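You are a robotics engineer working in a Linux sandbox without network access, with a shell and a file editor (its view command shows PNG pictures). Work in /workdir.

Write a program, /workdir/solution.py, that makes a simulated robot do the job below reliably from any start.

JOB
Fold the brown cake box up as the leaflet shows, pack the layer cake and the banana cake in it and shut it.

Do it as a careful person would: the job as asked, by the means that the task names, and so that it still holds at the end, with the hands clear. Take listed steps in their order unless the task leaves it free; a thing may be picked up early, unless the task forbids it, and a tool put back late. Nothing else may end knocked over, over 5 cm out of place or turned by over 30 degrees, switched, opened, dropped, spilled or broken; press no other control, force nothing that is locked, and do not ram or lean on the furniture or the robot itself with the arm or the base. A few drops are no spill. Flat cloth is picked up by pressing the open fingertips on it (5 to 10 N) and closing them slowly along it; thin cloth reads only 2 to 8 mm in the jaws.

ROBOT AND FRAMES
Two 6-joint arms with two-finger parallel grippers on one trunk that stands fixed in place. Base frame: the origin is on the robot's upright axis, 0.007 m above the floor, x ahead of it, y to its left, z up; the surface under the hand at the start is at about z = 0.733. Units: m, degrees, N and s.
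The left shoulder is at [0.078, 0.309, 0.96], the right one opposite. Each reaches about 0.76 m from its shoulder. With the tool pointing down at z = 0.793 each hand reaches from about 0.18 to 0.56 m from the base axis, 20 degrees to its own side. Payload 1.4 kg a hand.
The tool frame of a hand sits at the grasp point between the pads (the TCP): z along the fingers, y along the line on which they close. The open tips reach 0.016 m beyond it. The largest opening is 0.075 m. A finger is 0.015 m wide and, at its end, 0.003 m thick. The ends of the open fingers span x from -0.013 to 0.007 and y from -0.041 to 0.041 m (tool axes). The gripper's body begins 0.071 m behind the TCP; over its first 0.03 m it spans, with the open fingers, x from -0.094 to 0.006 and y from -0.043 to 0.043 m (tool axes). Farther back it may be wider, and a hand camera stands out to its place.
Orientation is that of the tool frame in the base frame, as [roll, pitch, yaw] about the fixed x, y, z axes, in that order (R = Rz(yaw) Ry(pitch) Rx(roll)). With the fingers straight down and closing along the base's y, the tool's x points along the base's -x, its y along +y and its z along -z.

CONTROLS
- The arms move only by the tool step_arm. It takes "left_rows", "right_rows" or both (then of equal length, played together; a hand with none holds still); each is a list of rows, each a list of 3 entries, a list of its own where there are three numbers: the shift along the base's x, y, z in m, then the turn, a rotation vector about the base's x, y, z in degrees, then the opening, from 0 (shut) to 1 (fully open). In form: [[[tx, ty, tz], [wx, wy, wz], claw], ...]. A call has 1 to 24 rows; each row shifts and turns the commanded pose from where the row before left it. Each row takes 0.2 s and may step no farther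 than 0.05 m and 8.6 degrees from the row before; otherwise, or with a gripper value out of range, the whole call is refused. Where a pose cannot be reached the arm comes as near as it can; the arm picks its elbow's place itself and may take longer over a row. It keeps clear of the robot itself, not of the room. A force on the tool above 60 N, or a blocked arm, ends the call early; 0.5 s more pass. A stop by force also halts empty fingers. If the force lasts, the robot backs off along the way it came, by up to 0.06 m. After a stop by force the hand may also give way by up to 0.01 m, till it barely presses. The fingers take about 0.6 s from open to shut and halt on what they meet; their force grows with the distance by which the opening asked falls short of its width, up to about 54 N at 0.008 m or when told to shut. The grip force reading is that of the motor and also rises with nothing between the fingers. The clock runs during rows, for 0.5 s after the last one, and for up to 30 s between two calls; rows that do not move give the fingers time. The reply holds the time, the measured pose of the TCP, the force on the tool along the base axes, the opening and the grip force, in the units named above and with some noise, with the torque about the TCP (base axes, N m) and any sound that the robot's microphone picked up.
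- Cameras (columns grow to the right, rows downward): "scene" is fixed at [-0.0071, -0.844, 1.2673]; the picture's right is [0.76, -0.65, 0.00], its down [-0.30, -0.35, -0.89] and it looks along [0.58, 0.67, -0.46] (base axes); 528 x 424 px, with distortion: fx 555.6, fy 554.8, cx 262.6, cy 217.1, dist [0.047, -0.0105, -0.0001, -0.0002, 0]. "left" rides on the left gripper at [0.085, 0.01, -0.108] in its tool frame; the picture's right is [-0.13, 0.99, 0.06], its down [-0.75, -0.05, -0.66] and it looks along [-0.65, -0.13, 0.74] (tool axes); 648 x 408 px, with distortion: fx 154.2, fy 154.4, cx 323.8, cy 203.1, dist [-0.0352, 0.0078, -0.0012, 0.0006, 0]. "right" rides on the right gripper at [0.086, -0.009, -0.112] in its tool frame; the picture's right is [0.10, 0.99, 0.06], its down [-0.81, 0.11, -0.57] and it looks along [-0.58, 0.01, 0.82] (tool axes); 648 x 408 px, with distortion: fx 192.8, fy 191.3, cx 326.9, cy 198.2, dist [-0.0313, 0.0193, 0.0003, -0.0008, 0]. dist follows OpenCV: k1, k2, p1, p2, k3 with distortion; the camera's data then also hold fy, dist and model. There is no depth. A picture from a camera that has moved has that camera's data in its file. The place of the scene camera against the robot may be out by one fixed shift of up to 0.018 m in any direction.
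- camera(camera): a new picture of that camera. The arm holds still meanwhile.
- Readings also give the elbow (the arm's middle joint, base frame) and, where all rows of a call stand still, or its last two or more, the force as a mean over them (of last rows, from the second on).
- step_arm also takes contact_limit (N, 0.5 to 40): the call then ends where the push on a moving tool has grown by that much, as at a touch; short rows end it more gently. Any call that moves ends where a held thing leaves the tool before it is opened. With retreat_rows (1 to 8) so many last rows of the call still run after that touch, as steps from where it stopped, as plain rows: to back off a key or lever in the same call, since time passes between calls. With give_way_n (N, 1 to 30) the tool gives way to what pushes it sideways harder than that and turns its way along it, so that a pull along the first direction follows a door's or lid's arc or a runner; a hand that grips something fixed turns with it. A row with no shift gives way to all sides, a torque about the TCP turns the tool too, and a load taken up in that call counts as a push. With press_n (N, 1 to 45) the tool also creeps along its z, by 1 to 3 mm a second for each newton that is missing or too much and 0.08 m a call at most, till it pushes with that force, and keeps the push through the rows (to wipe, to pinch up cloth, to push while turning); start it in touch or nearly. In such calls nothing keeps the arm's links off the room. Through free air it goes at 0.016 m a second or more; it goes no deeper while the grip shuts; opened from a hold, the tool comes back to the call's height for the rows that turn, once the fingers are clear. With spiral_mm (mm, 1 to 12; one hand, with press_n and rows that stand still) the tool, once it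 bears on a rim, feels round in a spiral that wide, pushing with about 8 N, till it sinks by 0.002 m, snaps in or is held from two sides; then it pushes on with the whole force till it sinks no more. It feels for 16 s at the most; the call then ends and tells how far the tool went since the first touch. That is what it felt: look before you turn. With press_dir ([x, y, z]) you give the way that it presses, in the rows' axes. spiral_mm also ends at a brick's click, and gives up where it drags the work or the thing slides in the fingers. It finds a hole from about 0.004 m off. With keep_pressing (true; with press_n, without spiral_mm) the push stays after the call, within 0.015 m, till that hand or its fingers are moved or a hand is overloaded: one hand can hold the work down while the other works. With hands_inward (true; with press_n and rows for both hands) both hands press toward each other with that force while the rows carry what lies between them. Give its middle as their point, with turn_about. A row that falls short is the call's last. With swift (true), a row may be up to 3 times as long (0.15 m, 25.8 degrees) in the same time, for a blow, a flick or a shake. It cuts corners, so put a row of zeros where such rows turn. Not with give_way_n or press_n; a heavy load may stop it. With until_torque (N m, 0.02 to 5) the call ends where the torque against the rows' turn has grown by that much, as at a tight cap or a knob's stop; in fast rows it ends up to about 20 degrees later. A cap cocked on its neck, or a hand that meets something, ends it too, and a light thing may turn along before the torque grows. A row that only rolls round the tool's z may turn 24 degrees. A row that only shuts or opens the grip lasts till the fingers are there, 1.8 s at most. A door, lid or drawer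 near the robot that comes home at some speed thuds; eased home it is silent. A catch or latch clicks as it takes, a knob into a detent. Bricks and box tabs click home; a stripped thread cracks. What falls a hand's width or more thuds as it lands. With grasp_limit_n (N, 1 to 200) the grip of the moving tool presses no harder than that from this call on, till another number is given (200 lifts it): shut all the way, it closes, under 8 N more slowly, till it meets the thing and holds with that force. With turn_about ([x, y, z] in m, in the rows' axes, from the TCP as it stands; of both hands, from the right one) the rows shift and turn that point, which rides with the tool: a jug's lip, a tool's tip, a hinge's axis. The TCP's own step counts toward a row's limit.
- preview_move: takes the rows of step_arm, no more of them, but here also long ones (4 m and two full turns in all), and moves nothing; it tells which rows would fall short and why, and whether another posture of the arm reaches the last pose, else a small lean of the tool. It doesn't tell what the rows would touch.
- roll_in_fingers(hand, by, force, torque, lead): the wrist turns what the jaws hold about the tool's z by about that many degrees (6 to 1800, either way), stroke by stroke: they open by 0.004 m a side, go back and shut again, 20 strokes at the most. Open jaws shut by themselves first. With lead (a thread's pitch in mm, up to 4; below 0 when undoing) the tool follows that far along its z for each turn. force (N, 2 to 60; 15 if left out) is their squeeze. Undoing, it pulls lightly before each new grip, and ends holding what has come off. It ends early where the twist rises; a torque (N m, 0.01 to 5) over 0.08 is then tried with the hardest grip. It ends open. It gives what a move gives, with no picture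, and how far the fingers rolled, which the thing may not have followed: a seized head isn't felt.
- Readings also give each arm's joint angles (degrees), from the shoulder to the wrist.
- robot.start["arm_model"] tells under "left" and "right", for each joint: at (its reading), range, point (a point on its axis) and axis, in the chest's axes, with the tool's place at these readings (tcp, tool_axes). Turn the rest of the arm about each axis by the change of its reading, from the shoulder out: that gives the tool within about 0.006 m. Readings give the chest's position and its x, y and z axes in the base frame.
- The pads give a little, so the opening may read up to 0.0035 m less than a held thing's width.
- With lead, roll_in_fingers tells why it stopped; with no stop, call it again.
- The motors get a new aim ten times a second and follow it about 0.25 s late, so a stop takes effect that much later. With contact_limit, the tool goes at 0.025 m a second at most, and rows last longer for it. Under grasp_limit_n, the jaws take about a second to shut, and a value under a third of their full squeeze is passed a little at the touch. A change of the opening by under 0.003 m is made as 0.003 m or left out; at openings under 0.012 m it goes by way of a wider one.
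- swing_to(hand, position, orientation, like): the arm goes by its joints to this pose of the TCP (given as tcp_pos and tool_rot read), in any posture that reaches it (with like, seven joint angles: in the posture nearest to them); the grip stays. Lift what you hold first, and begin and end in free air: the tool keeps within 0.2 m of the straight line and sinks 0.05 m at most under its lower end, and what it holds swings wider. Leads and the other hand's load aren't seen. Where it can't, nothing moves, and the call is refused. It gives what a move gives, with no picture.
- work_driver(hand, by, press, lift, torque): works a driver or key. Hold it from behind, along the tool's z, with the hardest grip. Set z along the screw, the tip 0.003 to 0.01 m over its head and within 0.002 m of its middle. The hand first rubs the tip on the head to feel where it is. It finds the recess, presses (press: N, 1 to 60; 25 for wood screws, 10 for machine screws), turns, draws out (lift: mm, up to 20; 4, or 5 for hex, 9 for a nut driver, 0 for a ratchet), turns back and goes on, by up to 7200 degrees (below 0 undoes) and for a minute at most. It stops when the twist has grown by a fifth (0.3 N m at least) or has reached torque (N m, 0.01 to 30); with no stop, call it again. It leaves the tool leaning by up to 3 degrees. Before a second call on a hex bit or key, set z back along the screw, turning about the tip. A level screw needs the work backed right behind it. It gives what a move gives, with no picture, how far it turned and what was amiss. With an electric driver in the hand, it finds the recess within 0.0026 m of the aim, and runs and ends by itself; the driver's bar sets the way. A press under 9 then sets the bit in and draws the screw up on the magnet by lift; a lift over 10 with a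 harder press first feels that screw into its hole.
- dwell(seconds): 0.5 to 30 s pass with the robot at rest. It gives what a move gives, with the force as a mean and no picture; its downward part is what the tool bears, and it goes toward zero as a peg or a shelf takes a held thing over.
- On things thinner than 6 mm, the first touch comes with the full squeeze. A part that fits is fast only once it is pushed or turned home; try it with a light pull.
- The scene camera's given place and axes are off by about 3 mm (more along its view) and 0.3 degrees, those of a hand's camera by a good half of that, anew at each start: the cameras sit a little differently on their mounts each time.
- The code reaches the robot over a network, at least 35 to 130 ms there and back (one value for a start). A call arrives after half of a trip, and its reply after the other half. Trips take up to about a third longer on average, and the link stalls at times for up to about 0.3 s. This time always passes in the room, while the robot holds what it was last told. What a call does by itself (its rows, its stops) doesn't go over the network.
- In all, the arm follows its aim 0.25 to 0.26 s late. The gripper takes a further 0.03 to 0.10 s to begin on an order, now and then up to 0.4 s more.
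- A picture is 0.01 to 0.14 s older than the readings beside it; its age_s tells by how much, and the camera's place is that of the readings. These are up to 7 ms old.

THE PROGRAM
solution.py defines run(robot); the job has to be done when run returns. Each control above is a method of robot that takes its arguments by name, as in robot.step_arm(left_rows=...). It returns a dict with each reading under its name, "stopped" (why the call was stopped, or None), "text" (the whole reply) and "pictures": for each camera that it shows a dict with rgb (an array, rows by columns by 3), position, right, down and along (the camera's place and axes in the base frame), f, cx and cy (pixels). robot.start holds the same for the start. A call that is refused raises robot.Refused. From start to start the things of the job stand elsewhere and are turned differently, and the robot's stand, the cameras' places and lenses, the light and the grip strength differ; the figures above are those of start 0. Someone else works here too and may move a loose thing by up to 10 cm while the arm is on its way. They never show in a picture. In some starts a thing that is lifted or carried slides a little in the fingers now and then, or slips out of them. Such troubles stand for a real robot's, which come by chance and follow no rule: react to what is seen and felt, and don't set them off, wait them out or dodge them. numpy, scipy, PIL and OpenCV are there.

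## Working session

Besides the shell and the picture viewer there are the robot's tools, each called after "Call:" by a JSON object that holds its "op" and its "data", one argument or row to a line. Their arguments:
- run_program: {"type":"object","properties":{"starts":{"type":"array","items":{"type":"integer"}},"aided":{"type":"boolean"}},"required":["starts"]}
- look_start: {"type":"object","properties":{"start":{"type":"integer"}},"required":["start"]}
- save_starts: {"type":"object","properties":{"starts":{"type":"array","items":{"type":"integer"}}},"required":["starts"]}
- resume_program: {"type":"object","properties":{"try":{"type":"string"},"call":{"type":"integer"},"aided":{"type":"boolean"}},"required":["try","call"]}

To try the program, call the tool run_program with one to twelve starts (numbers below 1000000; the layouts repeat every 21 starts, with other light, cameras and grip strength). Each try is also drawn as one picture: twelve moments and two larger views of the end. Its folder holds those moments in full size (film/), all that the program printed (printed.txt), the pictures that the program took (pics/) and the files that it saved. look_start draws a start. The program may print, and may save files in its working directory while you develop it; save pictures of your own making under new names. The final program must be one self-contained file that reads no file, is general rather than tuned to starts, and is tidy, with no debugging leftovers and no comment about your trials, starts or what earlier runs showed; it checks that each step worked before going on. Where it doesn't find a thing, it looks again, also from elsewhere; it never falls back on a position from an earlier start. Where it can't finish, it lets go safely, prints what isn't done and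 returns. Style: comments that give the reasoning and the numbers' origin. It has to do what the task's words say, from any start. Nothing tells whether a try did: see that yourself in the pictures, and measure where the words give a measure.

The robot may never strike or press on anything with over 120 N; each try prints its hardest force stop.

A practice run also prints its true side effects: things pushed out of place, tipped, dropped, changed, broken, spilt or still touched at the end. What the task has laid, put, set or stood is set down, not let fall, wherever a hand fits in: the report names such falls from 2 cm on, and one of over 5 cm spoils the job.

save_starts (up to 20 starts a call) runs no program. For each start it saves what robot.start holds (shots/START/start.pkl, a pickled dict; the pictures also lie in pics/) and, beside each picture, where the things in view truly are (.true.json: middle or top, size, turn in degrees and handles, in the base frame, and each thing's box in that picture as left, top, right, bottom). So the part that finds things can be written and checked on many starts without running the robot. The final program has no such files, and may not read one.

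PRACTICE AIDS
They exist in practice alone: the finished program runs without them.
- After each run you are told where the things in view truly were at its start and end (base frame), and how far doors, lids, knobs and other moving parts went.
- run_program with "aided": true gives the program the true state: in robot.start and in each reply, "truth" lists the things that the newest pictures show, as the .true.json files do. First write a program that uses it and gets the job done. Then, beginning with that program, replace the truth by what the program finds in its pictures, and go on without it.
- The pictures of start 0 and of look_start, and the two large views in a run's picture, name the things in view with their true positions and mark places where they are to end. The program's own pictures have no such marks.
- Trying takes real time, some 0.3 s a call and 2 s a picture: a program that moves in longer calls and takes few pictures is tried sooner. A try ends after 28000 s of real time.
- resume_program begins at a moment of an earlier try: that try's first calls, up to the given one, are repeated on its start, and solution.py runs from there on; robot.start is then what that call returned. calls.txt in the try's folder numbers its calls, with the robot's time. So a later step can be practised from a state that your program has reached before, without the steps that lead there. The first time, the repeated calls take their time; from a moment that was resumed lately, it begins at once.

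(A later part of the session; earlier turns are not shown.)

```bash
cd /workdir; cat src/f_fold.py
```

```text
# ---------------------------------------------------------------- folding

# Fingers that point down reach about 480 from their arm's foot, less than the blank spans. So the box is slid between
# spots: out where a near crease is well on the table, in for the far ones, and midway between the arms for the front.
NEAR_SPOT, FAR_SPOT, FRONT_SPOT, LID_SPOT = (450, -170), (405, -150), (410, -20), (458, 0)


def find_box(rig):
    views = [View(name, rig.reply["pictures"][name], rig.reply) for name in ("scene", "right", "left")]
    for i in tries(4, "the flat box is not to be seen clearly"):
        if belief := find_blank(views):
            rig.belief = belief
            if calibrate(rig):
                return
        for hand in rig.hands:
            point = np.array([400, (-250, -120, -380)[i % 3] + 350 * (hand is rig.left), 0.0])
            hand.overlook(point, hand.facing(point), 200)
        views = [rig.view(name) for name in ("scene", "right", "left")]


def calibrate(rig):
    """Each hand pictures the blank in postures that move every joint, which pins its errors down. Gives whether it did."""
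    def learn(camera):
        fit, (share,) = rig.belief.fitted([rig.view(camera)], WIDE)
        rig.belief = fit if share > FITS else rig.belief
        return share > FITS

    postures = [(0, -10, 0, 150, 60), (75, -5, 25, 90, 40), (50, -25, -25, 120, 50), (0, -30, 0, 110, 20),
                (-75, -5, -25, 90, 40), (-50, -25, 25, 80, 80), (0, 15, 0, 80, 100)]
    for hand in rig.hands:
        hand.goal = hand.tool
    rig.right.rest()
    watched = learn("scene")
    for hand in rig.hands:
        fits = 0
        for yaw, pitch, roll, height, back in postures:
            point = rig.belief.place[:3] + (0, 90 * SIDE[hand.name], height)
            poses = [pose(hand.facing(point, yaw, pitch, roll), point + d * hand.facing(point)[:, 0]) for d in range(back, 400, 10)]
            hand.move(next((T for T in poses if hand.room(T) > 4), max(poses, key=hand.room)), speed=200)
            fits += learn(hand.name)
        hand.rest()
        if fits < 4:
            return False
    # Had the blank been moved meanwhile, its move would have gone into the arms' errors.
    if watched and not learn("scene"):
        return False
    rig.belief.freeze()
    return True


class Crease:
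    """A hand at a crease that lies on the table, with its jaws closing across it.

    Places are `out` from the crease and `z` above it; `tilt` leans the fingertips outward. The inner finger stands on
    the fixed side and pins the blank, while the outer finger works the panel.
    """

    def __init__(self, hand, name, along, length):
        self.hand, self.rig, self.name, self.length = hand, hand.rig, name, length
        _, at, axis, _ = PANELS[name]
        self.frame = pose(np.column_stack([np.cross(EZ, axis), -axis, EZ]), at + np.abs(axis) * along)
        self.way = hand.way_round(lambda way: [self.pose(tilt, 0, 0, TIP, way) for tilt in (0, 28)])
        self.span = min(JAWS, length + 22)

    def pose(self, tilt, out, z, at=TIP, way=None):
        R = aim((sind(tilt), 0, -cosd(tilt)), (way or self.way) * EX)
        return self.rig.belief.box @ self.frame @ placed(R, np.array([out, 0, z]), at)

    def inner(self, tilt, out, z, gap):
        return self.pose(tilt, out, z, fingertip(-self.way, gap))

    def outer(self, tilt, out, z, gap, up=0):
        return self.pose(tilt, out, z, fingertip(self.way, gap, up))

    def look(self, out):
        """Low angles show best from beyond the panel's edge, upright ones from inside. The camera is 85 beside the tool."""
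        T = self.pose(0, out, 0) @ shift(-45, 0, 0)
        return self.rig.look(self.hand, *apply(inv(self.rig.belief.box), T[:3, 3])[:2], T[:3, :3])

    def straddle(self):
        """Brings the outer finger down beside the panel's edge. The tilt is the card's thickness over the open jaws."""
        self.hand.travel(self.outer(-2.3, self.length + 4, 6, self.span), self.span)
        self.hand.settle()

    def stroke(self, seconds):
        """Lifts a flat panel, which has nothing to grip: the outer finger takes its edge by friction and rocks up."""
        hand, length, span = self.hand, self.length, self.span
        self.straddle()
        hand.contact = fingertip(-self.way, span - 25)
        hand.move(self.outer(-2.3, length + 4, 0, span), push=[NONE, -25 * EZ])
        hand.contact = fingertip(-self.way, span - 7)
        hand.move(self.inner(-2.3, length + 7 - span, 3, span - 6), 0, grasp_limit_n=10)
        gap = max(hand.width, length)
        hand.move([self.inner(tilt, length - gap, 3, gap) for tilt in np.linspace(5, 28, 5)])
        self.rig.dwell(seconds)
        # The jaws open before the push ends, or the panel would spring the blank away.
        hand.gap = width = max(hand.width, 40)
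        out = length - gap
        hand.move([self.inner(28, out, 3, width), self.inner(28, out, 3, width + 5), self.inner(28, out + 4, 5, JAWS), self.inner(28, out + 10, 45, JAWS)],
                  [width + 3, width + 6, JAWS, JAWS], [-20 * EZ, -12 * EZ, NONE, NONE], grasp_limit_n=200)

    def stand_up(self, angle):
        """Levers a lifted panel upright between the closing jaws and bends it on to about 115 degrees."""
        hand, length = self.hand, self.length
        self.straddle()
        hand.move(self.outer(0, length * cosd(angle) + 1, 3, length + 6), length + 6, -6 * EZ)
        up = length * sind(angle) - 3  # where the edge meets the outer finger, and stays
        angles = np.linspace(angle, 90, 12)
        gaps = list((up * cosd(angles) + CARD) / sind(angles))
        hand.move([self.outer(0, length * cosd(a) + CARD / 2 * sind(a), length * sind(a), gap, up) for a, gap in zip(angles, gaps)],
                  gaps, [(a / 20 - 7) * EZ for a in angles], speed=60)
        hand.move(gap=0)
        out, _, z = apply(inv(self.rig.belief.box @ self.frame) @ hand.tool, TIP)
        arc = [self.pose(tilt, out - z * sind(tilt), z * cosd(tilt)) for tilt in np.linspace(0, 28, 4)]
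        hand.move(arc)
        self.rig.dwell(3)
        hand.move(arc[0])
        hand.move(self.inner(0, out, z, 40), 40, NONE)

    def press_over(self, angle, held, force):
        """Folds a standing panel far over and holds it there, so that it springs back less."""
        # The farther in the inner finger stands, the longer the outer one's lever can be at a tilt of 28 degrees.
        hand, pin = self.hand, min(60, JAWS - 9 - self.length * cosd(angle))
        lever, inward = 0.49 * pin, -(self.rig.belief.box @ self.frame)[:3, 0]

        def pinned(tilt, gap):
            return self.inner(tilt, -pin, 3, gap), gap

        def folded(a):
            reach = pin + lever * cosd(a) + CARD / 2 * sind(a), lever * sind(a) - CARD / 2 * (1 + cosd(a))
            return pinned(bearing(*reach), np.hypot(*reach))

        hand.travel(self.inner(0, -pin, 8, JAWS), JAWS)
        hand.settle()
        hand.contact = fingertip(-self.way, 50)
        hand.move(*pinned(0, JAWS), push=[NONE, -22 * EZ])
        hand.move(*map(list, zip(*[pinned(0, gap) for gap in np.linspace(JAWS, pin + 4, 5)[1:]])))
        hand.contact = fingertip(-self.way, 30)
        path = [pinned(tilt, pin * cosd(tilt) + 2) for tilt in (7, 14, 21)] + [folded(a) for a in np.linspace(120, held, 5)]
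        hand.move(*map(list, zip(*path[:-1])))
        hand.contact = TIP
        hand.move(*path[-1], force * (0.12 * inward - EZ))  # straight down, the finger would slide off the slope
        self.rig.dwell(8)
        hand.move(*map(list, zip(*path[::-1], pinned(0, 60))), -22 * EZ)
        hand.move(push=NONE)


def fold_up(rig, name, along, length, least, force=25):
    """Folds a flat panel till it rests at `least` degrees or more, choosing each move by the angle that it has."""
    # Card held for 8 s springs back to 0.64 of the angle, less 7 degrees; under load the hand falls 4 degrees short.
    crease, held = Crease(rig.right, name, along, length), (least + 3 + 7) / 0.64 + 4
    for _ in tries(12, f"the {name} does not stay up"):
        angle = crease.look(100 if rig.belief.folds[name] < 45 else -80)[name]
        if angle >= least:
            return
        with attempt(rig.right):
            if angle < 19:
                rig.belief.expect(name, angle + 10, 10)
                crease.stroke(1)
            elif angle < 48:
                rig.belief.expect(name, 60, 20)
                crease.stand_up(angle)
            else:
                rig.belief.expect(name, 88, 12)
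                crease.press_over(angle, held, force)
                held = min(172, held + 3)
        for ear in (child for child in CREASES if PANELS[child][0] == name):
            rig.belief.expect(ear, None, 8)  # the table bends the ears back while their side rises


def slide_box(rig, spot):
    """Slides the box square to the robot onto a spot, by its upright near side."""
    hand, target = rig.right, lying(*spot, rig.belief.place[2], 0)
    for _ in tries(5, "the box does not slide into reach"):
        start = rig.belief.box
        if norm(rig.belief.place[:2] - spot) < 12 and abs(rig.belief.place[3]) < 4:
            return

        def grip(way):
            return placed(aim(-EZ, way * EX), np.array([-HALF_U, -20, 14]))

        G = grip(hand.way_round(lambda way: [start @ grip(way), target @ grip(way)]))
        with attempt(hand):
            hand.travel(start @ G, JAWS)
            hand.move(gap=0)
            hand.move([blend(start, target, t) @ shift(0, 0, 3) @ G for t in (0.25, 0.5, 0.75, 1)], speed=80)
            hand.move(push=hand.needed(4))
            hand.move(gap=60, push=NONE)
            rig.belief.place[[0, 1, 3]] = *spot, 0
        rig.look(hand, 0, -40)


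def hold(hand, u, v, force):
    """Pins the blank with shut fingers that lean away from the other hand."""
    side = SIDE[hand.name]
    hand.travel(hand.rig.at((0.2, -0.7 * side, -1), side * EX, (u, v, 20)), 0)
    hand.move(shift(0, 0, -15) @ hand.goal, push=[NONE, -force * EZ])


def fold_ear(hand, name):
    """Grips an ear from above and swings it far enough in to spring back square."""
    rig, su, sv = hand.rig, 1 if "far" in name else -1, 1 if "front" in name else -1
    held = 149 if "front" in name else 154  # a front ear past square would be in the inner wall's way

    def grip(angle, way, radius=47, outward=0):
        along = np.array([-su * sind(angle), sv * cosd(angle), 0])
        across = np.cross(along, EZ)
        return rig.at(-EZ, way * across, (su * HALF_U, sv * EAR_V, 32) + radius * along + su * sv * outward * across)

    for _ in tries(3, f"the {name} cannot be gripped"):
        rig.belief.expect(name, None, 10)
        start = max(0, rig.look(hand, 30 * su, 130 * sv)[name]) + 15
        way = hand.way_round(lambda way: [grip(angle, way) for angle in (start, 80, held)])
        with attempt(hand):
            # Seen edge-on, an ear hardly shows, so the jaws gather it from as far as 40 degrees outward.
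            hand.travel(grip(start, way, 40, 16), JAWS)
            hand.move([grip(start, way, 40, 8), grip(start, way, 40), grip(start, way)], [50, 25, 10])
            hand.move(gap=0)
            if not 1 < hand.width < 7:
                raise Upset
            hand.move([grip(angle, way) for angle in np.linspace(start, held, 18)], push=-3 * EZ)
            rig.dwell(6)
            hand.move([grip(angle, way) for angle in np.linspace(held, 90, 8)], push=NONE)
            hand.move(gap=25)
            return rig.belief.expect(name, 90, 2)


def fold_sides(rig):
    fold_up(rig, "near side", 0, 53.4, 48)
    slide_box(rig, NEAR_SPOT)
    fold_up(rig, "near side", 0, 53.4, 85, force=38)
    slide_box(rig, FAR_SPOT)
    fold_up(rig, "far side", 0, 53.4, 85, force=38)


def fold_ears(rig):
    rig.right.rest()
    hold(rig.left, 0, 175, 15)
    for name in ("far back ear", "near back ear"):
        fold_ear(rig.right, name)
    rig.right.rest()
    make_room(rig)
    slide_box(rig, FRONT_SPOT)
    hold(rig.right, 0, -200, 15)
    for name in ("far front ear", "near front ear"):
        fold_ear(rig.left, name)


class Front:
    """The left hand at the front wall. `curl` is the sum of the two creases of the narrow top."""

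    def __init__(self, rig):
        self.rig, self.hand = rig, rig.left
        self.top = Crease(rig.left, "top", -10, 58.7)  # the edge between the two tabs

    def pose(self, tilt, v, z, finger):
        return self.rig.at((0, -sind(tilt), -cosd(tilt)), self.top.way * EY, (-5, v, z), finger)

    @staticmethod
    def inner_wall(front, curl, r):
        """The v and z of a point on the inner wall's outer face, r from its crease."""
        return outside("inner", 0, INNER_V + r, front=front, top=curl / 2, inner=curl / 2)[1:]

    def swing_up(self, curl):
        """Slips the fingers under the lifted inner wall and pushes it up; the front wall follows till it meets the ears."""
        hand = self.hand
        hand.travel(self.pose(58, 212, 30, TIP), 0)
        hand.move(self.pose(58, 202, 4, TIP))
        hand.settle()
        hand.move([self.pose(58, v, 1, TIP) for v in (198, 183)], push=-1.5 * EZ, speed=50)
        for front, r, tilt, gap in ((5, 40, 56, 0), (12, 37, 52, 0), (20, 35, 48, 0), (30, 33, 42, 0), (40, 32, 36, 0), (50, 32, 32, 40),
                                    (60, 32, 32, 75), (70, 32, 32, 75), (80, 32, 32, 75), (88, 32, 32, 75), (90, 32, 32, 75)):
            push, hand.contact = hand.needed(14), fingertip(-self.top.way, gap)
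            hand.move(self.pose(tilt, *self.inner_wall(front, curl + (85 - curl) * front / 90, r), hand.contact), gap, push, speed=60)

    def push_up(self):
        """Pushes a front wall that has sprung half open back against the ears, with the outer finger."""
        finger = fingertip(self.top.way, JAWS)
        self.hand.travel(self.pose(45, 150, 24, finger), JAWS, 120)
        self.hand.contact = finger
        for v in (120, 100, 88, 83):
            self.hand.move(self.pose(45, v, 24, finger), push=self.hand.needed(14), speed=60)

    def roll_in(self, curl):
        """The outer finger backs the front wall while the inner one rolls the inner wall down and squeezes its tabs home."""
        hand, back = self.hand, HALF_V + CARD / 2
        for angle, r in ((90, 33), (105, 35), (120, 38), (135, 42), (145, 46), (152, 47), (152, 47)):
            v, z = self.inner_wall(90, max(angle, min(curl, 152)), r)
            reach = back - v, max(0, z - 28)
            push, hand.contact = hand.needed(14), fingertip(self.top.way, np.hypot(*reach))
            hand.move(self.pose(bearing(*reach), back, min(z, 28), hand.contact), np.hypot(*reach), push, speed=40)
        # The tabs rub along the base and have to lift the inner wall by their length. So the squeeze acts at the very
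        # bottom, and rocking the jaws keeps their friction from holding the wall down.
        for z in (12, 3, 3):
            hand.move(self.pose(0, back, z, fingertip(self.top.way, 33)), 33, hand.needed(25))
        for _ in range(4):
            hand.move(self.pose(0, back, 4, fingertip(self.top.way, 14)), 0, -2 * EZ)
            hand.move([self.pose(tilt, back, 4, fingertip(self.top.way, 12)) for tilt in (8, 0)], speed=30)
            self.rig.dwell(2)
            if hand.width < 3 * CARD + 2:
                break
            hand.move(gap=hand.width + 8)
        else:
            hand.move(gap=JAWS)
            raise Upset
        hand.move(push=-35 * EZ, grasp_limit_n=20)  # the pads drag the tabs down into their slots
        self.rig.dwell(2)
        hand.move(push=NONE)
        hand.move(gap=JAWS, grasp_limit_n=200)

    def press_top(self):
        """Presses on the top's inner edge, for tabs that stand over their slots but have not gone in."""
        self.hand.travel(self.pose(0, 75, WALL + 8, TIP), 0)
        self.hand.settle()
        self.hand.move(self.pose(0, 75, WALL, TIP), push=[-2 * EZ, -20 * EZ], speed=40)
        self.rig.dwell(1)
        self.hand.move(push=NONE)


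def fold_front(rig):
    """The proof that the wall is locked is a click from each of its two tabs."""
    work, rig.heard = Front(rig), ""
    rig.left.rest()
    for _ in tries(10, "the front wall does not lock"):
        if rig.belief.folds["front"] < 20:
            folds = work.top.look(90)
        else:
            rig.right.rest()
            folds = rig.look(rig.left, -30, 70)
        curl = folds["top"] + folds["inner"]
        with attempt(rig.left, rig.right):
            if not rig.right.push.any() or norm(apply(inv(rig.belief.box) @ rig.right.tool, TIP)) > 50:
                hold(rig.right, 0, -20, 22)
            if folds["front"] < 20 and curl < 10:
                rig.belief.expect("top", folds["top"] + 4, 6)
                work.top.stroke(4)
                continue
            for name, sigma in (("front", 20), ("top", 12), ("inner", 20)):
                rig.belief.expect(name, 90, sigma)
            work.swing_up(curl) if folds["front"] < 20 else work.push_up()
            rig.right.move(push=-14 * EZ)
            work.roll_in(curl)
            if rig.heard.count("click") < 2:
                work.press_top()
        if rig.heard.count("click") >= 2:
            break
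    for name, angle in (("front", 89.5), ("top", 82), ("inner", 97.5)):  # where the slots hold the inner wall
        rig.belief.expect(name, angle, 0.5)
    rig.left.rest()


def fold_wings_and_flap(rig):
    # The wings must lean in a little to pass inside the sides. The flap is left short of square: its spring against
    # the front wall is all that keeps the lid shut.
    fold_up(rig, "far wing", -228, 45.2, 92)
    slide_box(rig, LID_SPOT)
    fold_up(rig, "near wing", -228, 45.2, 92)
    fold_up(rig, "flap", 0, 45.8, 48)
```

```bash
cd /workdir; cat src/g_cakes.py src/h_lid.py src/i_run.py; cat src/c_blank.py src/b_arms.py
```

```text
# ---------------------------------------------------------------- handling the cakes

def cake_grips(pitches, rolls=(0,), skews=(0,), offsets=(0,)):
    """Grips across a cake's width, in its frame, the plainest first. Leaning along the cake costs nothing but room;
    leaning across it (roll) holds only while the upper fingertip still meets its side, which is up to 20 degrees."""
    grips = []
    for pitch, roll, skew, offset, turn in itertools.product(pitches, rolls, skews, offsets, (0, 180)):
        G = placed(rot(EZ, turn + skew) @ rot(EX, roll) @ rot(EY, -pitch) @ DOWN, np.array([offset, 0, 11]))
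        lowest = apply(G, np.vstack(hand_shapes(62) + [CAMERA_LUMP]))[:, 2].min()
        grips.append((abs(pitch - 3) + 4 * abs(roll) + 3 * abs(skew) + abs(offset), shift(0, 0, max(0, 6 - lowest)) @ G))
    return [G for _, G in sorted(grips, key=lambda grip: grip[0])]


PLAIN_GRIPS = cake_grips(range(-10, 36, 5))  # with these the gripper's body clears the box's walls
FAR_GRIPS = cake_grips(range(-20, 51, 10), range(-20, 21, 10), (-12, 0, 12), (-30, 0, 30))


def first_grip(hand, grips, *frames, margin=3):
    """The first of the grips that the hand can make at all of these places of a cake, and just above them."""
    return next((G for G in grips if all(room(solve(hand.name, F @ G)) > -9 and hand.room(F @ G, shift(0, 0, 40) @ F @ G) > margin
                                         for F in frames)), None)


def distance_between(a, b):
    return norm(a[:, None] - b).min()


def in_the_way(cake):
    """Whether it lies where the box is to go, or the left hand, which lies almost flat 345 before the box's middle."""
    rim = cake.rim()[:, :2]
    return (rim < np.add(FRONT_SPOT, (115, 345))).all(1).any() or (rim < np.add(LID_SPOT, (120, 110))).all(1).any()


def survey(rig, names):
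    """Finds these cakes on the table, looking from more places as needed. Gives the pictures."""
    views = []
    # The fingers hide what lies straight beyond them, so the hand looks sideways and has the far table beside them.
    for x, y, yaw in ((530, 150, -72), (540, 250, 92), (480, 30, -60), (520, 400, 78), (540, 270, -85), (400, 150, 0)):
        point = np.array([x, y, 0.0])
        rig.left.overlook(point, rig.left.facing(point, yaw, -15), 220)
        views.append(rig.view("left"))
        if len(views) > 1:
            found = {name: find_cake(rig.belief, views, name, 0.8 - 0.05 * len(views)) for name in names}
            if all(found.values()):
                rig.cakes.update(found)
                return views
    raise Failed("the " + " and the ".join(name for name in names if not found[name]) + " cannot be found")


def bare_table(rig, views, cake):
    """The grid's cells that some picture shows as even grey, and those that this cake will leave free."""
    bare = np.zeros(GRID.shape[:2], bool)
    for view in views:
        light = np.log(view.rgb.sum(-1) + 24)
        uneven = cv2.morphologyEx(light, cv2.MORPH_GRADIENT, np.ones((3, 3))) > 0.12
        free = np.float32((norm(view.hue) < 0.12) & ~uneven) + cake.patch(view, inv(rig.belief.camera(view)), 25)
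        bare |= np.multiply(*from_above(rig.belief, view, free, cake.numbers[2])) > 0.5
    return bare


def parking(rig, cake, bare):
    """A grip and a place for the cake: out of the way, on bare table, and easy to take it from."""
    hand, z, percent = rig.left, cake.numbers[2], cake.numbers[4]
    frames = rig.belief.frames(rig.belief.x)
    others = np.vstack([other.rim(0) for other in rig.cakes.values() if other.name != cake.name]
                       + [apply(frames[name], RIMS[name]) for name in PANELS])
    spots = []
    for x, y, turn in itertools.product(range(580, 641, 10), range(100, 321, 15), (0, -20, 20)):
        spot = Cake(cake.name, x, y, z, bearing(*(x, y) - foot(hand.name)[:2]) + turn, percent + 12)
        if not in_the_way(spot) and (gap := distance_between(spot.rim(0), others)) > 25:
            cells = np.int32(np.round((np.vstack([spot.rim(0, m) for m in range(-20, 16, 5)])[:, :2] - GRID[0, 0, :2]) / CELL))
            # Low y keeps off the table's end, and leaves room beside it for the other cake.
            spots.append((3000 * (1 - bare[tuple(cells.T)].mean()) + 2 * x + y + abs(turn) - 3 * min(gap, 45), spot.frame))
    spots = [F for _, F in sorted(spots, key=lambda spot: spot[0]) if first_grip(hand, PLAIN_GRIPS[-6:-2], F, margin=3.5) is not None]
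    for margin in (3, 1.5, 0):
        grips = [G for G in FAR_GRIPS if first_grip(hand, [G], cake.frame, margin=margin) is not None][:20]
        for F, turn in itertools.product(spots, (0, 180)):
            if (G := first_grip(hand, grips, F @ pose(rot(EZ, turn)), margin=margin)) is not None:
                return G, F @ pose(rot(EZ, turn))
    return None, None


def carry_cake(rig, cake, grip, target, height):
    """Takes a cake and sets it down on a target. It goes low but for the last stretch, so that a slip does no harm."""
    hand, opening = rig.left, min(JAWS, cake.size[1] + 20)
    hand.travel(shift(0, 0, 36) @ cake.frame @ grip, JAWS)
    view = rig.view(hand.name)
    seen, quality = fit_cake(rig.belief, [view], cake, (4, 4, 0, 3, 0), in_box(rig, cake))
    change, sight = seen.numbers - cake.numbers, unit((cake.frame - rig.belief.camera(view))[:3, 3])
    if sight[2] > -0.7:  # a grazing view tells where the cake is, but not how far off
        change[:3] -= sight * (sight @ change[:3])
    if quality < 0.1 or norm(change) > 18:
        raise Upset
    seen = Cake(cake.name, *cake.numbers + change)
    hand.move(shift(0, 0, 36) @ seen.frame @ grip, opening)
    hand.settle(2)
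    hand.move(seen.frame @ grip, speed=60)
    hand.move(gap=0, grasp_limit_n=3)  # the touch passes the limit a little, and cake dents at 7 N
    rig.dwell(0.5)
    if not -8 < hand.width - cake.size[1] < 12:
        raise Upset
    hand.move(shift(0, 0, 12) @ hand.goal, speed=60)
    hand.travel(shift(0, 0, height) @ target @ grip, height=height + 8)
    hand.settle(2)
    if hand.width < cake.size[1] - 10:
        raise Upset
    hand.move(shift(0, 0, -4) @ target @ grip, speed=50)  # 4 too deep is a push of under 2 N
    hand.move(gap=hand.width + 12, grasp_limit_n=200)
    hand.move(shift(0, 0, 60) @ hand.goal, speed=80)
    rig.cakes[cake.name] = Cake(cake.name, *target[:3, 3], bearing(*target[:2, 0]), cake.numbers[4])


def put_aside(rig, cake, views):
    """Gives whether there was a place for the cake and a way to get it there."""
    grip, target = parking(rig, cake, bare_table(rig, views, cake))
    if grip is None:
        return False
    way = np.linspace(cake.frame[:3, 3], target[:3, 3], 20)
    free = all(distance_between(way, other.rim(0)) > 80 for other in rig.cakes.values() if other.name != cake.name)
    with attempt(rig.left):
        carry_cake(rig, cake, grip, target, 12 if free else 44)
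    return True


def make_room(rig):
    """Moves the cakes that lie in the way of the folding, or too far off for a plain grip."""
    for _ in tries(7, "the cakes do not stay out of the way"):
        views = survey(rig, CAKES)
        due = [cake for cake in rig.cakes.values() if in_the_way(cake) or first_grip(rig.left, PLAIN_GRIPS, cake.frame) is None]
        if not due:
            return rig.left.rest()
        # The farther one goes first, as it takes up the spare room. If there is none, the other cake has to move over.
        order = sorted(rig.cakes.values(), key=lambda cake: (cake not in due, -cake.numbers[0]))
        if not any(put_aside(rig, cake, views) for cake in order):
            raise Failed("the cakes cannot be put out of the way")


def in_box(rig, cake):
    return (np.abs(apply(inv(rig.belief.box), cake.frame[:3, 3])[:2]) < (HALF_U, HALF_V)).all()


def pack(rig, name, v):
    """Lays a cake across the box at v, and sees that it lies clear of where the wings and the flap go in."""
    hand = rig.left
    for _ in tries(6, f"the {name} does not get into the box"):
        rig.look(hand, 0, 30)
        target = rig.belief.box @ shift(0, v, CARD / 2)
        meant = Cake(name, *target[:3, 3], rig.belief.place[3], rig.cakes[name].numbers[4])
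        cake, quality = fit_cake(rig.belief, rig.views[:1], meant, (10, 10, 0, 8, 0), True)
        if quality > 0 and in_box(rig, cake):
            if (np.abs(apply(inv(target), cake.rim())[:, :2]) < (78, 34)).all():
                rig.cakes[name] = cake
                return
        else:
            views, cake = survey(rig, [name]), rig.cakes[name]
        plans = ((G, T) for G in PLAIN_GRIPS for T in (target, target @ pose(rot(EZ, 180))) if first_grip(hand, [G], cake.frame, T) is not None)
        if plan := next(plans, None):
            with attempt(hand):
                carry_cake(rig, cake, *plan, 12 if in_box(rig, cake) else 70)
        elif in_box(rig, cake) or not put_aside(rig, cake, views):
            raise Failed(f"the {name} is out of reach")


# ---------------------------------------------------------------- the lid

def hold_front(rig):
    """The left hand holds the front wall lightly, or the box would tip or slide when its lid is pushed."""
    rig.left.travel(rig.at((0.35, 0, -1), EY, (-25, 78, 32)), 30)
    rig.left.settle(2)
    rig.left.move(gap=7)


def from_behind(rig, tilt, point):
    """The right hand's pose with its shut fingers on a point, leaning back by `tilt`."""
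    return rig.at((0.3, sind(tilt), -cosd(tilt)), EY, point)


def on_lid(rig, back, lid, r, gap=0):
    """The right hand's pose on the lid's outer face, r from its hinge."""
    return from_behind(rig, np.interp(back, (60, 90), (58, 50)), outside("lid", -10, LID_V - r, 1.5 + gap, back=back, lid=lid))


def push_lid(rig, stations):
    """Leads the lid through stations of (back wall's angle, lid's angle, fingertip's distance from the hinge)."""
    for a, b in zip(stations, stations[1:]):
        rig.right.move([on_lid(rig, *between) for between in np.linspace(a, b, 3)[1:]], push=rig.right.needed(6), speed=100)
        if norm(rig.right.miss) > 25:
            raise Upset


def lift_by_flap(rig, flap):
    """Lifts the lid by its flap as far as the two arms leave room; it springs back to a gap that takes a finger."""
    hand = rig.right

    def grip(way, back, lid, flap):
        frame = rig.belief.box @ panel_frames(dict(back=back, lid=lid, flap=flap))["flap"]
        return frame @ placed(aim((0.35, 1, 0), way * EZ), np.array([0, FLAP_V - 22, 0]))

    stations = [(0, 0, flap), (0, 0, 100), (7, 5, 100), (12, 10, 100), (18, 17, 100), (25, 21, 100)]
    way = hand.way_round(lambda way: [grip(way, *station) for station in stations])
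    hand.travel(grip(way, *stations[0]), 40)
    hand.move(gap=0)
    hand.move([grip(way, *station) for station in stations], speed=100)
    rig.dwell(4)
    hand.move(grip(way, 12, 5, 75))
    hand.move(gap=50)
    hand.move(hand.goal @ shift(0, 0, -30))


# The back wall and the lid give alike at first; then the wall stands against the ears and the lid alone turns.
RISING = [(14, 11, 135), (25, 18, 135), (42, 15, 135), (60, 12, 135), (80, 12, 135), (90, 20, 135)]


def stand_back_wall(rig, back, lid):
    """Gets the right hand's fingers under the lid and pushes it up till the back wall stands."""
    hand = rig.right
    if back + lid < 20:
        hand.travel(from_behind(rig, 58, (-10, FLAP_V - 48, 25)), 0, 120)
        hand.move(from_behind(rig, 58, (-10, FLAP_V - 23, 6)))
        hand.settle(2)
        hand.move(from_behind(rig, 58, (-10, FLAP_V + 15, 6)), speed=80)
    else:
        hand.travel(shift(*-70 * rig.belief.box[:3, 1]) @ on_lid(rig, back, lid, 135), 0, 240)
        hand.move(on_lid(rig, back, lid, 135, 2), speed=100)
    push_lid(rig, [(back, lid, 135)] + [station for station in RISING[:-1] if station[0] > back + 5] + [(90, max(lid, 20), 135)])
    rig.dwell(4)


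def raise_lid(rig):
    for _ in tries(5, "the lid does not come up"):
        folds = rig.belief.folds
        if folds["back"] > 30:
            return
        with attempt(rig.right, rig.left):
            if rig.left.gap > 10:
                hold_front(rig)
            if outside("lid", 0, FLAP_V, **folds)[2] < 12:
                rig.belief.expect("back", 6, 5)
                rig.belief.expect("flap", None, 5)
                lift_by_flap(rig, folds["flap"])
                rig.look(rig.right, 0, -280)
                continue
            rig.belief.expect("back", 50, 20)
            rig.belief.expect("lid", 4, 5)
            stand_back_wall(rig, folds["back"], folds["lid"])
            rig.right.move([on_lid(rig, back, 5, 135) for back in (75, 60, 45)], push=NONE, speed=100)
            rig.right.move(shift(*-90 * rig.belief.box[:3, 1]) @ rig.right.goal)
            rig.left.move(gap=30)
        rig.look(rig.left, 0, 40)


def tuck_flap(rig, flap):
    """The left hand forks over the lid's corner, bends the flap in past square and leads it down behind the front wall."""
    left, right = rig.hands

    def fork(lid, flap, back_off=0):
        a, b = outside("lid", 10, FLAP_V + 42, 5, back=90, lid=lid), outside("flap", 10, FLAP_V - 30, back=90, lid=lid, flap=flap)
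        return rig.at(np.cross(unit(b - a), EX) + 0.2 * EX, b - a, (a + b) / 2) @ shift(0, 0, -back_off), norm(b - a)

    left.move(before_front(rig, 140, 50))
    left.move(before_front(rig, 140, 130))
    left.move(*fork(58, flap, 25))
    left.settle(3)
    left.move(fork(58, flap)[0], speed=50)
    # The left hand now pushes the box backward, so the right one leaves the lid and backs the box instead.
    right.move([on_lid(rig, 90, 60, 70, 30), on_lid(rig, 90, 60, -20, 35), from_behind(rig, 50, (10, -110, 40))], push=NONE)
    right.move(from_behind(rig, 50, (10, -84, 40)), speed=50)
    for station in ((57, 80), (56, 95), (55, 110), (55, 118), (55, 118), (62, 116), (68, 114), (73, 112), (77, 108), (80, 104)):
        T, gap = fork(*station)
        right.move(push=right.needed(8))
        left.contact = fingertip(1, gap)
        left.move(T, gap, left.needed(8), speed=50)
    right.move(push=NONE)
    left.move(fork(79, 100, 30)[0], JAWS, NONE, speed=50)


def before_front(rig, v, z):
    return rig.at((0.2, -1, -0.7), EY, (-10, v, z))


def press_home(rig):
    def on_top(lid, gap=0):
        return rig.at((0.2, -sind(20), -cosd(20)), EY, outside("lid", 0, FLAP_V + 30, gap, back=90, lid=lid))

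    hand = rig.left
    hand.contact = TIP
    hand.move(on_top(78, 55), 0)
    hand.move(on_top(78))
    for lid in (86, 90, 90, 91):
        hand.move(on_top(lid), push=hand.needed(6), speed=50)
    rig.dwell(6)
    hand.move(on_top(90, 110), push=NONE)


def shut(rig):
    left, right = rig.hands
    for _ in tries(4, "the lid does not stay shut"):
        folds = rig.look(left, 0, 40 if rig.belief.folds["lid"] < 30 else 170)
        if folds["back"] + folds["lid"] > 176:
            return
        for name, sigma in (("back", 8), ("lid", 20), ("flap", 20)):
            rig.belief.expect(name, 90, sigma)
        with attempt(left, right):
            if folds["lid"] < 30:
                hold_front(rig)
                stand_back_wall(rig, folds["back"], folds["lid"])
                left.move(gap=30)
                left.move(shift(0, 0, 35) @ left.goal)
                left.move([shift(*50 * rig.belief.box[:3, 1]) @ left.goal, before_front(rig, 120, 45)])
            else:
                left.travel(before_front(rig, 150, 45), 30)
            left.move(before_front(rig, 85, 42), speed=60)
            if folds["lid"] >= 30:
                stand_back_wall(rig, folds["back"], folds["lid"])
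            push_lid(rig, [(90, max(folds["lid"], lid), r) for lid, r in ((20, 135), (33, 110), (48, 85), (60, 85))])
            tuck_flap(rig, folds["flap"])
            press_home(rig)
            right.move(from_behind(rig, 50, (10, -200, 60)))


# ---------------------------------------------------------------- the job

# The folds follow the leaflet's order. The cakes lie side by side with a finger's room between them and the walls.
STEPS = [
    ("find the box", find_box),
    ("make room for folding", make_room),
    ("fold up the sides", fold_sides),
    ("fold in the ears", fold_ears),
    ("roll and lock the front wall", fold_front),
    ("fold the wings and the flap", fold_wings_and_flap),
    ("raise the back wall and the lid", raise_lid),
    ("pack the layer cake", lambda rig: pack(rig, "layer cake", -36)),
    ("pack the banana cake", lambda rig: pack(rig, "banana cake", 24)),
    ("shut the box", shut),
]


def run(robot):
    rig, left_to_do = Rig(robot), list(STEPS)
    try:
        while left_to_do:
            left_to_do[0][1](rig)
            left_to_do.pop(0)
        print("The box is folded, packed and shut.")
    except (Failed, robot.Refused) as why:
        print(f"Stopped, because {why}. Not done:", ", ".join(name for name, _ in left_to_do))
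        for hand in rig.hands:
            with suppress(Failed, robot.Refused):
                hand.let_go()
    for hand in rig.hands:
        with suppress(Failed, robot.Refused):
            hand.rest(240 if left_to_do else CLEAR)


# ---------------------------------------------------------------- the blank

CARD = 3.0
# Where the creases lie on the blank, as measured on pictures of it.
HALF_U, HALF_V, WALL = 91.4, 81.5, 53.0
EAR_V, TOP_V, INNER_V, FLAP_V, WING_U = 78.3, 134.5, 141.3, -287.2, 87.0
LID_V = -TOP_V


def build_blank():
    """Each panel as (parent, a point of its crease, the crease's axis, outline), lying flat. Folding up is positive."""
    def both(*half):
        return [*half] + [(-u, v) for u, v in reversed(half)]
    panels = {
        "base": (None, (0, 0), EX, both((HALF_U, -HALF_V), (HALF_U, HALF_V))),
        "front": ("base", (0, HALF_V), EX, both((92.7, HALF_V), (92.7, TOP_V))),
        "top": ("front", (0, TOP_V), EX, both((89.3, TOP_V), (89.3, INNER_V))),
        "inner": ("top", (0, INNER_V), EX, both((89, INNER_V), (86.3, 193.2), (67.5, 193.2), (66, 196), (35.5, 196), (34, 193.2))),
        "back": ("base", (0, -HALF_V), -EX, both((92.7, LID_V), (92.7, -HALF_V))),
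        "lid": ("back", (0, LID_V), -EX, both((WING_U, FLAP_V), (WING_U, LID_V))),
        "flap": ("lid", (0, FLAP_V), -EX, both((71, -333), (83, FLAP_V))),
    }
    side = [(HALF_U, -EAR_V), (144.8, -EAR_V), (144.8, EAR_V), (HALF_U, EAR_V)]
    ear = [(95, EAR_V), (142.5, EAR_V), (142.5, 119), (133.3, 139.3), (95, 139.3)]
    wing = [(WING_U, -283), (132.2, -264.5), (132.2, -191.5), (120.5, -168.5), (105.5, -150.5), (WING_U, -139.7)]
    for s, end in ((-1, "near "), (1, "far ")):
        panels[end + "side"] = ("base", (s * HALF_U, 0), -s * EY, [(s * u, v) for u, v in side][::s])
        panels[end + "front ear"] = (end + "side", (0, EAR_V), EX, [(s * u, v) for u, v in ear][::s])
        panels[end + "back ear"] = (end + "side", (0, -EAR_V), -EX, [(s * u, -v) for u, v in ear][::-s])
        panels[end + "wing"] = ("lid", (s * WING_U, 0), -s * EY, [(s * u, v) for u, v in wing][::s])
    return {name: (parent, np.array([*at, 0]), axis, np.array([(u, v, 0) for u, v in outline]))
            for name, (parent, at, axis, outline) in panels.items()}


def edge_marks(outline, spacing=5):
    """Points along an anticlockwise outline, and the outward direction at each."""
    points, outward = [], []
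    for a, b in zip(outline, np.roll(outline, -1, 0)):
        n = int(norm(b - a) / spacing)
        points += [a + (b - a) * (i + 0.5) / n for i in range(n)]
        outward += [np.cross(unit(b - a), EZ)] * n
    return np.array(points), np.array(outward)


def finer(outline, spacing=30):
    """The outline with enough corners added to follow a wide lens's distortion."""
    return np.vstack([np.linspace(a, b, 1 + int(norm(b - a) / spacing), endpoint=False)
                      for a, b in zip(outline, np.roll(outline, -1, 0))])


PANELS = build_blank()
CREASES = list(PANELS)[1:]
MARKS = {name: edge_marks(panel[3]) for name, panel in PANELS.items()}
RIMS = {name: finer(panel[3]) for name, panel in PANELS.items()}


def panel_frames(angles):
    """For each panel, the move from its flat place to its folded one, in the box's frame."""
    frames = {"base": np.eye(4)}
    for name in CREASES:
        parent, at, axis, _ = PANELS[name]
        R = rot(axis, angles.get(name, 0.0))
        frames[name] = frames[parent] @ pose(R, at - R @ at)
    return frames


def outside(name, u, v, gap=0, **angles):
    """Where the blank's point (u, v) of a panel gets to when folded, taken `gap` off the box's outer face."""
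    return apply(panel_frames(angles)[name], (u, v, -CARD / 2 - gap))


# ---------------------------------------------------------------- the arms

# Link lengths and joint ranges are those of robot.start["arm_model"], the ranges less 2 degrees.
SIDE = {"left": 1, "right": -1}
SHOULDER_OUT, UPPER, FORE, FORE_UP, WRIST = 20, 264, 245, 60, 74
TOOL = np.array([44, 0, 166.3])
LOW = np.array([-148.0, -88, 14, -88, -88, -118])
HIGH = np.array([148.0, 118, 175, 88, 88, 118])
TIP = np.array([0, 0, 16.0])  # the fingers' ends in the tool's frame
JAWS = 75.0
DOWN = np.diag([-1.0, 1, -1])


def foot(hand):
    return np.array([60.0, 300 * SIDE[hand], 960])


def read_joints(hand, reply):
    """The six real joints among the seven readings, with the mirroring of the right arm undone."""
    q, s = reply[hand + "_joint angles"], -SIDE[hand]
    return np.array([s * q[0], q[1], q[3], q[4], s * (q[5] - 90), s * q[6]])


def read_pose(hand, reply):
    R = Rotation.from_euler("xyz", reply[hand + "_tool_rot"], degrees=True).as_matrix()
    return pose(R, 1000 * np.array(reply[hand + "_tcp_pos"]))


def chain(hand, q):
    """The tool's pose, and a point and the direction of each joint's axis."""
    R1 = rot(EZ, q[0])
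    R2 = R1 @ rot(EY, q[1])
    R3 = R2 @ rot(EY, q[2])
    R4 = R3 @ rot(EY, q[3])
    R5 = R4 @ rot(EX, q[4])
    R6 = R5 @ rot(EZ, q[5])
    p1 = foot(hand)
    p2 = p1 + R1[:, 0] * SHOULDER_OUT
    p3 = p2 + R2[:, 2] * UPPER
    p4 = p3 + R3[:, 2] * FORE - R3[:, 0] * FORE_UP
    p5 = p4 + R4[:, 2] * WRIST
    axes = np.array([EZ, R1[:, 1], R1[:, 1], R1[:, 1], R4[:, 0], R5[:, 2]])
    return pose(R6, p5 + R6 @ TOOL), np.array([p1, p2, p3, p4, p5, p5]), axes


def solve(hand, T):
    """The joint angles for a tool pose, with the elbow up and the wrist unflipped."""
    R = T[:3, :3]
    w = T[:3, 3] - R @ TOOL - foot(hand)
    q1 = bearing(w[0], w[1])
    M = rot(EZ, -q1) @ R
    pitch = bearing(M[2, 2], M[0, 2]) % 360
    r = np.hypot(w[0], w[1]) - SHOULDER_OUT - WRIST * sind(pitch)
    z = w[2] - WRIST * cosd(pitch)
    fore = np.hypot(FORE, FORE_UP)
    bend = np.degrees(np.arccos(np.clip((r * r + z * z - UPPER ** 2 - fore ** 2) / (2 * UPPER * fore), -1, 1)))
    q2 = bearing(z, r) - bearing(UPPER + fore * cosd(bend), fore * sind(bend))
    q3 = bend + bearing(FORE, FORE_UP)
    return np.array([q1, q2, q3, pitch - q2 - q3, -np.degrees(np.arcsin(np.clip(M[1, 2], -1, 1))), bearing(M[1, 1], M[1, 0])])


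def room(q):
    """Degrees left to the nearest joint stop. A nearly straight elbow counts as one: under 50 degrees, which is
    a room of 3, the hand can be 10 mm short of its reading."""
    return min((q - LOW).min(), (HIGH - q).min(), (q[2] - 25) / 9)


def aim(z, y):
    """Tool axes with the fingers along z, closing as nearly along y as that allows."""
    z = unit(z)
    y = unit(y - np.dot(y, z) * z)
    return np.column_stack([np.cross(y, z), y, z])


def placed(R, point, at=TIP):
    """The tool pose that puts the tool's point `at` on `point`."""
    return pose(R, point - R @ at)


def fingertip(way, gap, up=0):
    """The inner face of one finger (way +1 or -1 along the tool's y), `up` from its end."""
    return TIP + (0, way * gap / 2, -up)


def hand_shapes(gap):
    """The gripper as convex lumps in the tool's frame: the task's figures, and the taper that the hand's camera shows."""
    finger = np.vstack([corners((-7, 6), (0, 3), [16]), corners([-45], (0, 10), [-28]), corners((-94, 7), (0, 20), (-52, -71))])
    fingers = [(finger + (0, gap / 2, 0)) * (1, way, 1) for way in (1, -1)]
    return fingers + [corners((-94, 8), (-45, 45), (-60, -90)), corners((-75, -13), (-30, 30), (-90, -200))]


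CAMERA_LUMP = np.vstack([corners((72, 104), (-24, 24), (-100, -136)), corners([-20], (-6, 6), (-112, -128))])


def arm_shapes(hand, q):
    """The links as convex lumps in the base frame."""
    _, (_, shoulder, elbow, wrist, knuckle, _), axes = chain(hand, q)
    up = -FORE_UP * (rot(EZ, q[0]) @ rot(EY, q[1] + q[2]))[:, 0]
    ball = unit(corners(*[(-1, 0, 1)] * 3))
    links = [(shoulder, elbow, 50), (elbow, elbow + up, 52), (elbow + up, wrist, 38), (wrist, knuckle, 58)]
    return [np.vstack([a + radius * ball, b + radius * ball]) for a, b, radius in links]
```

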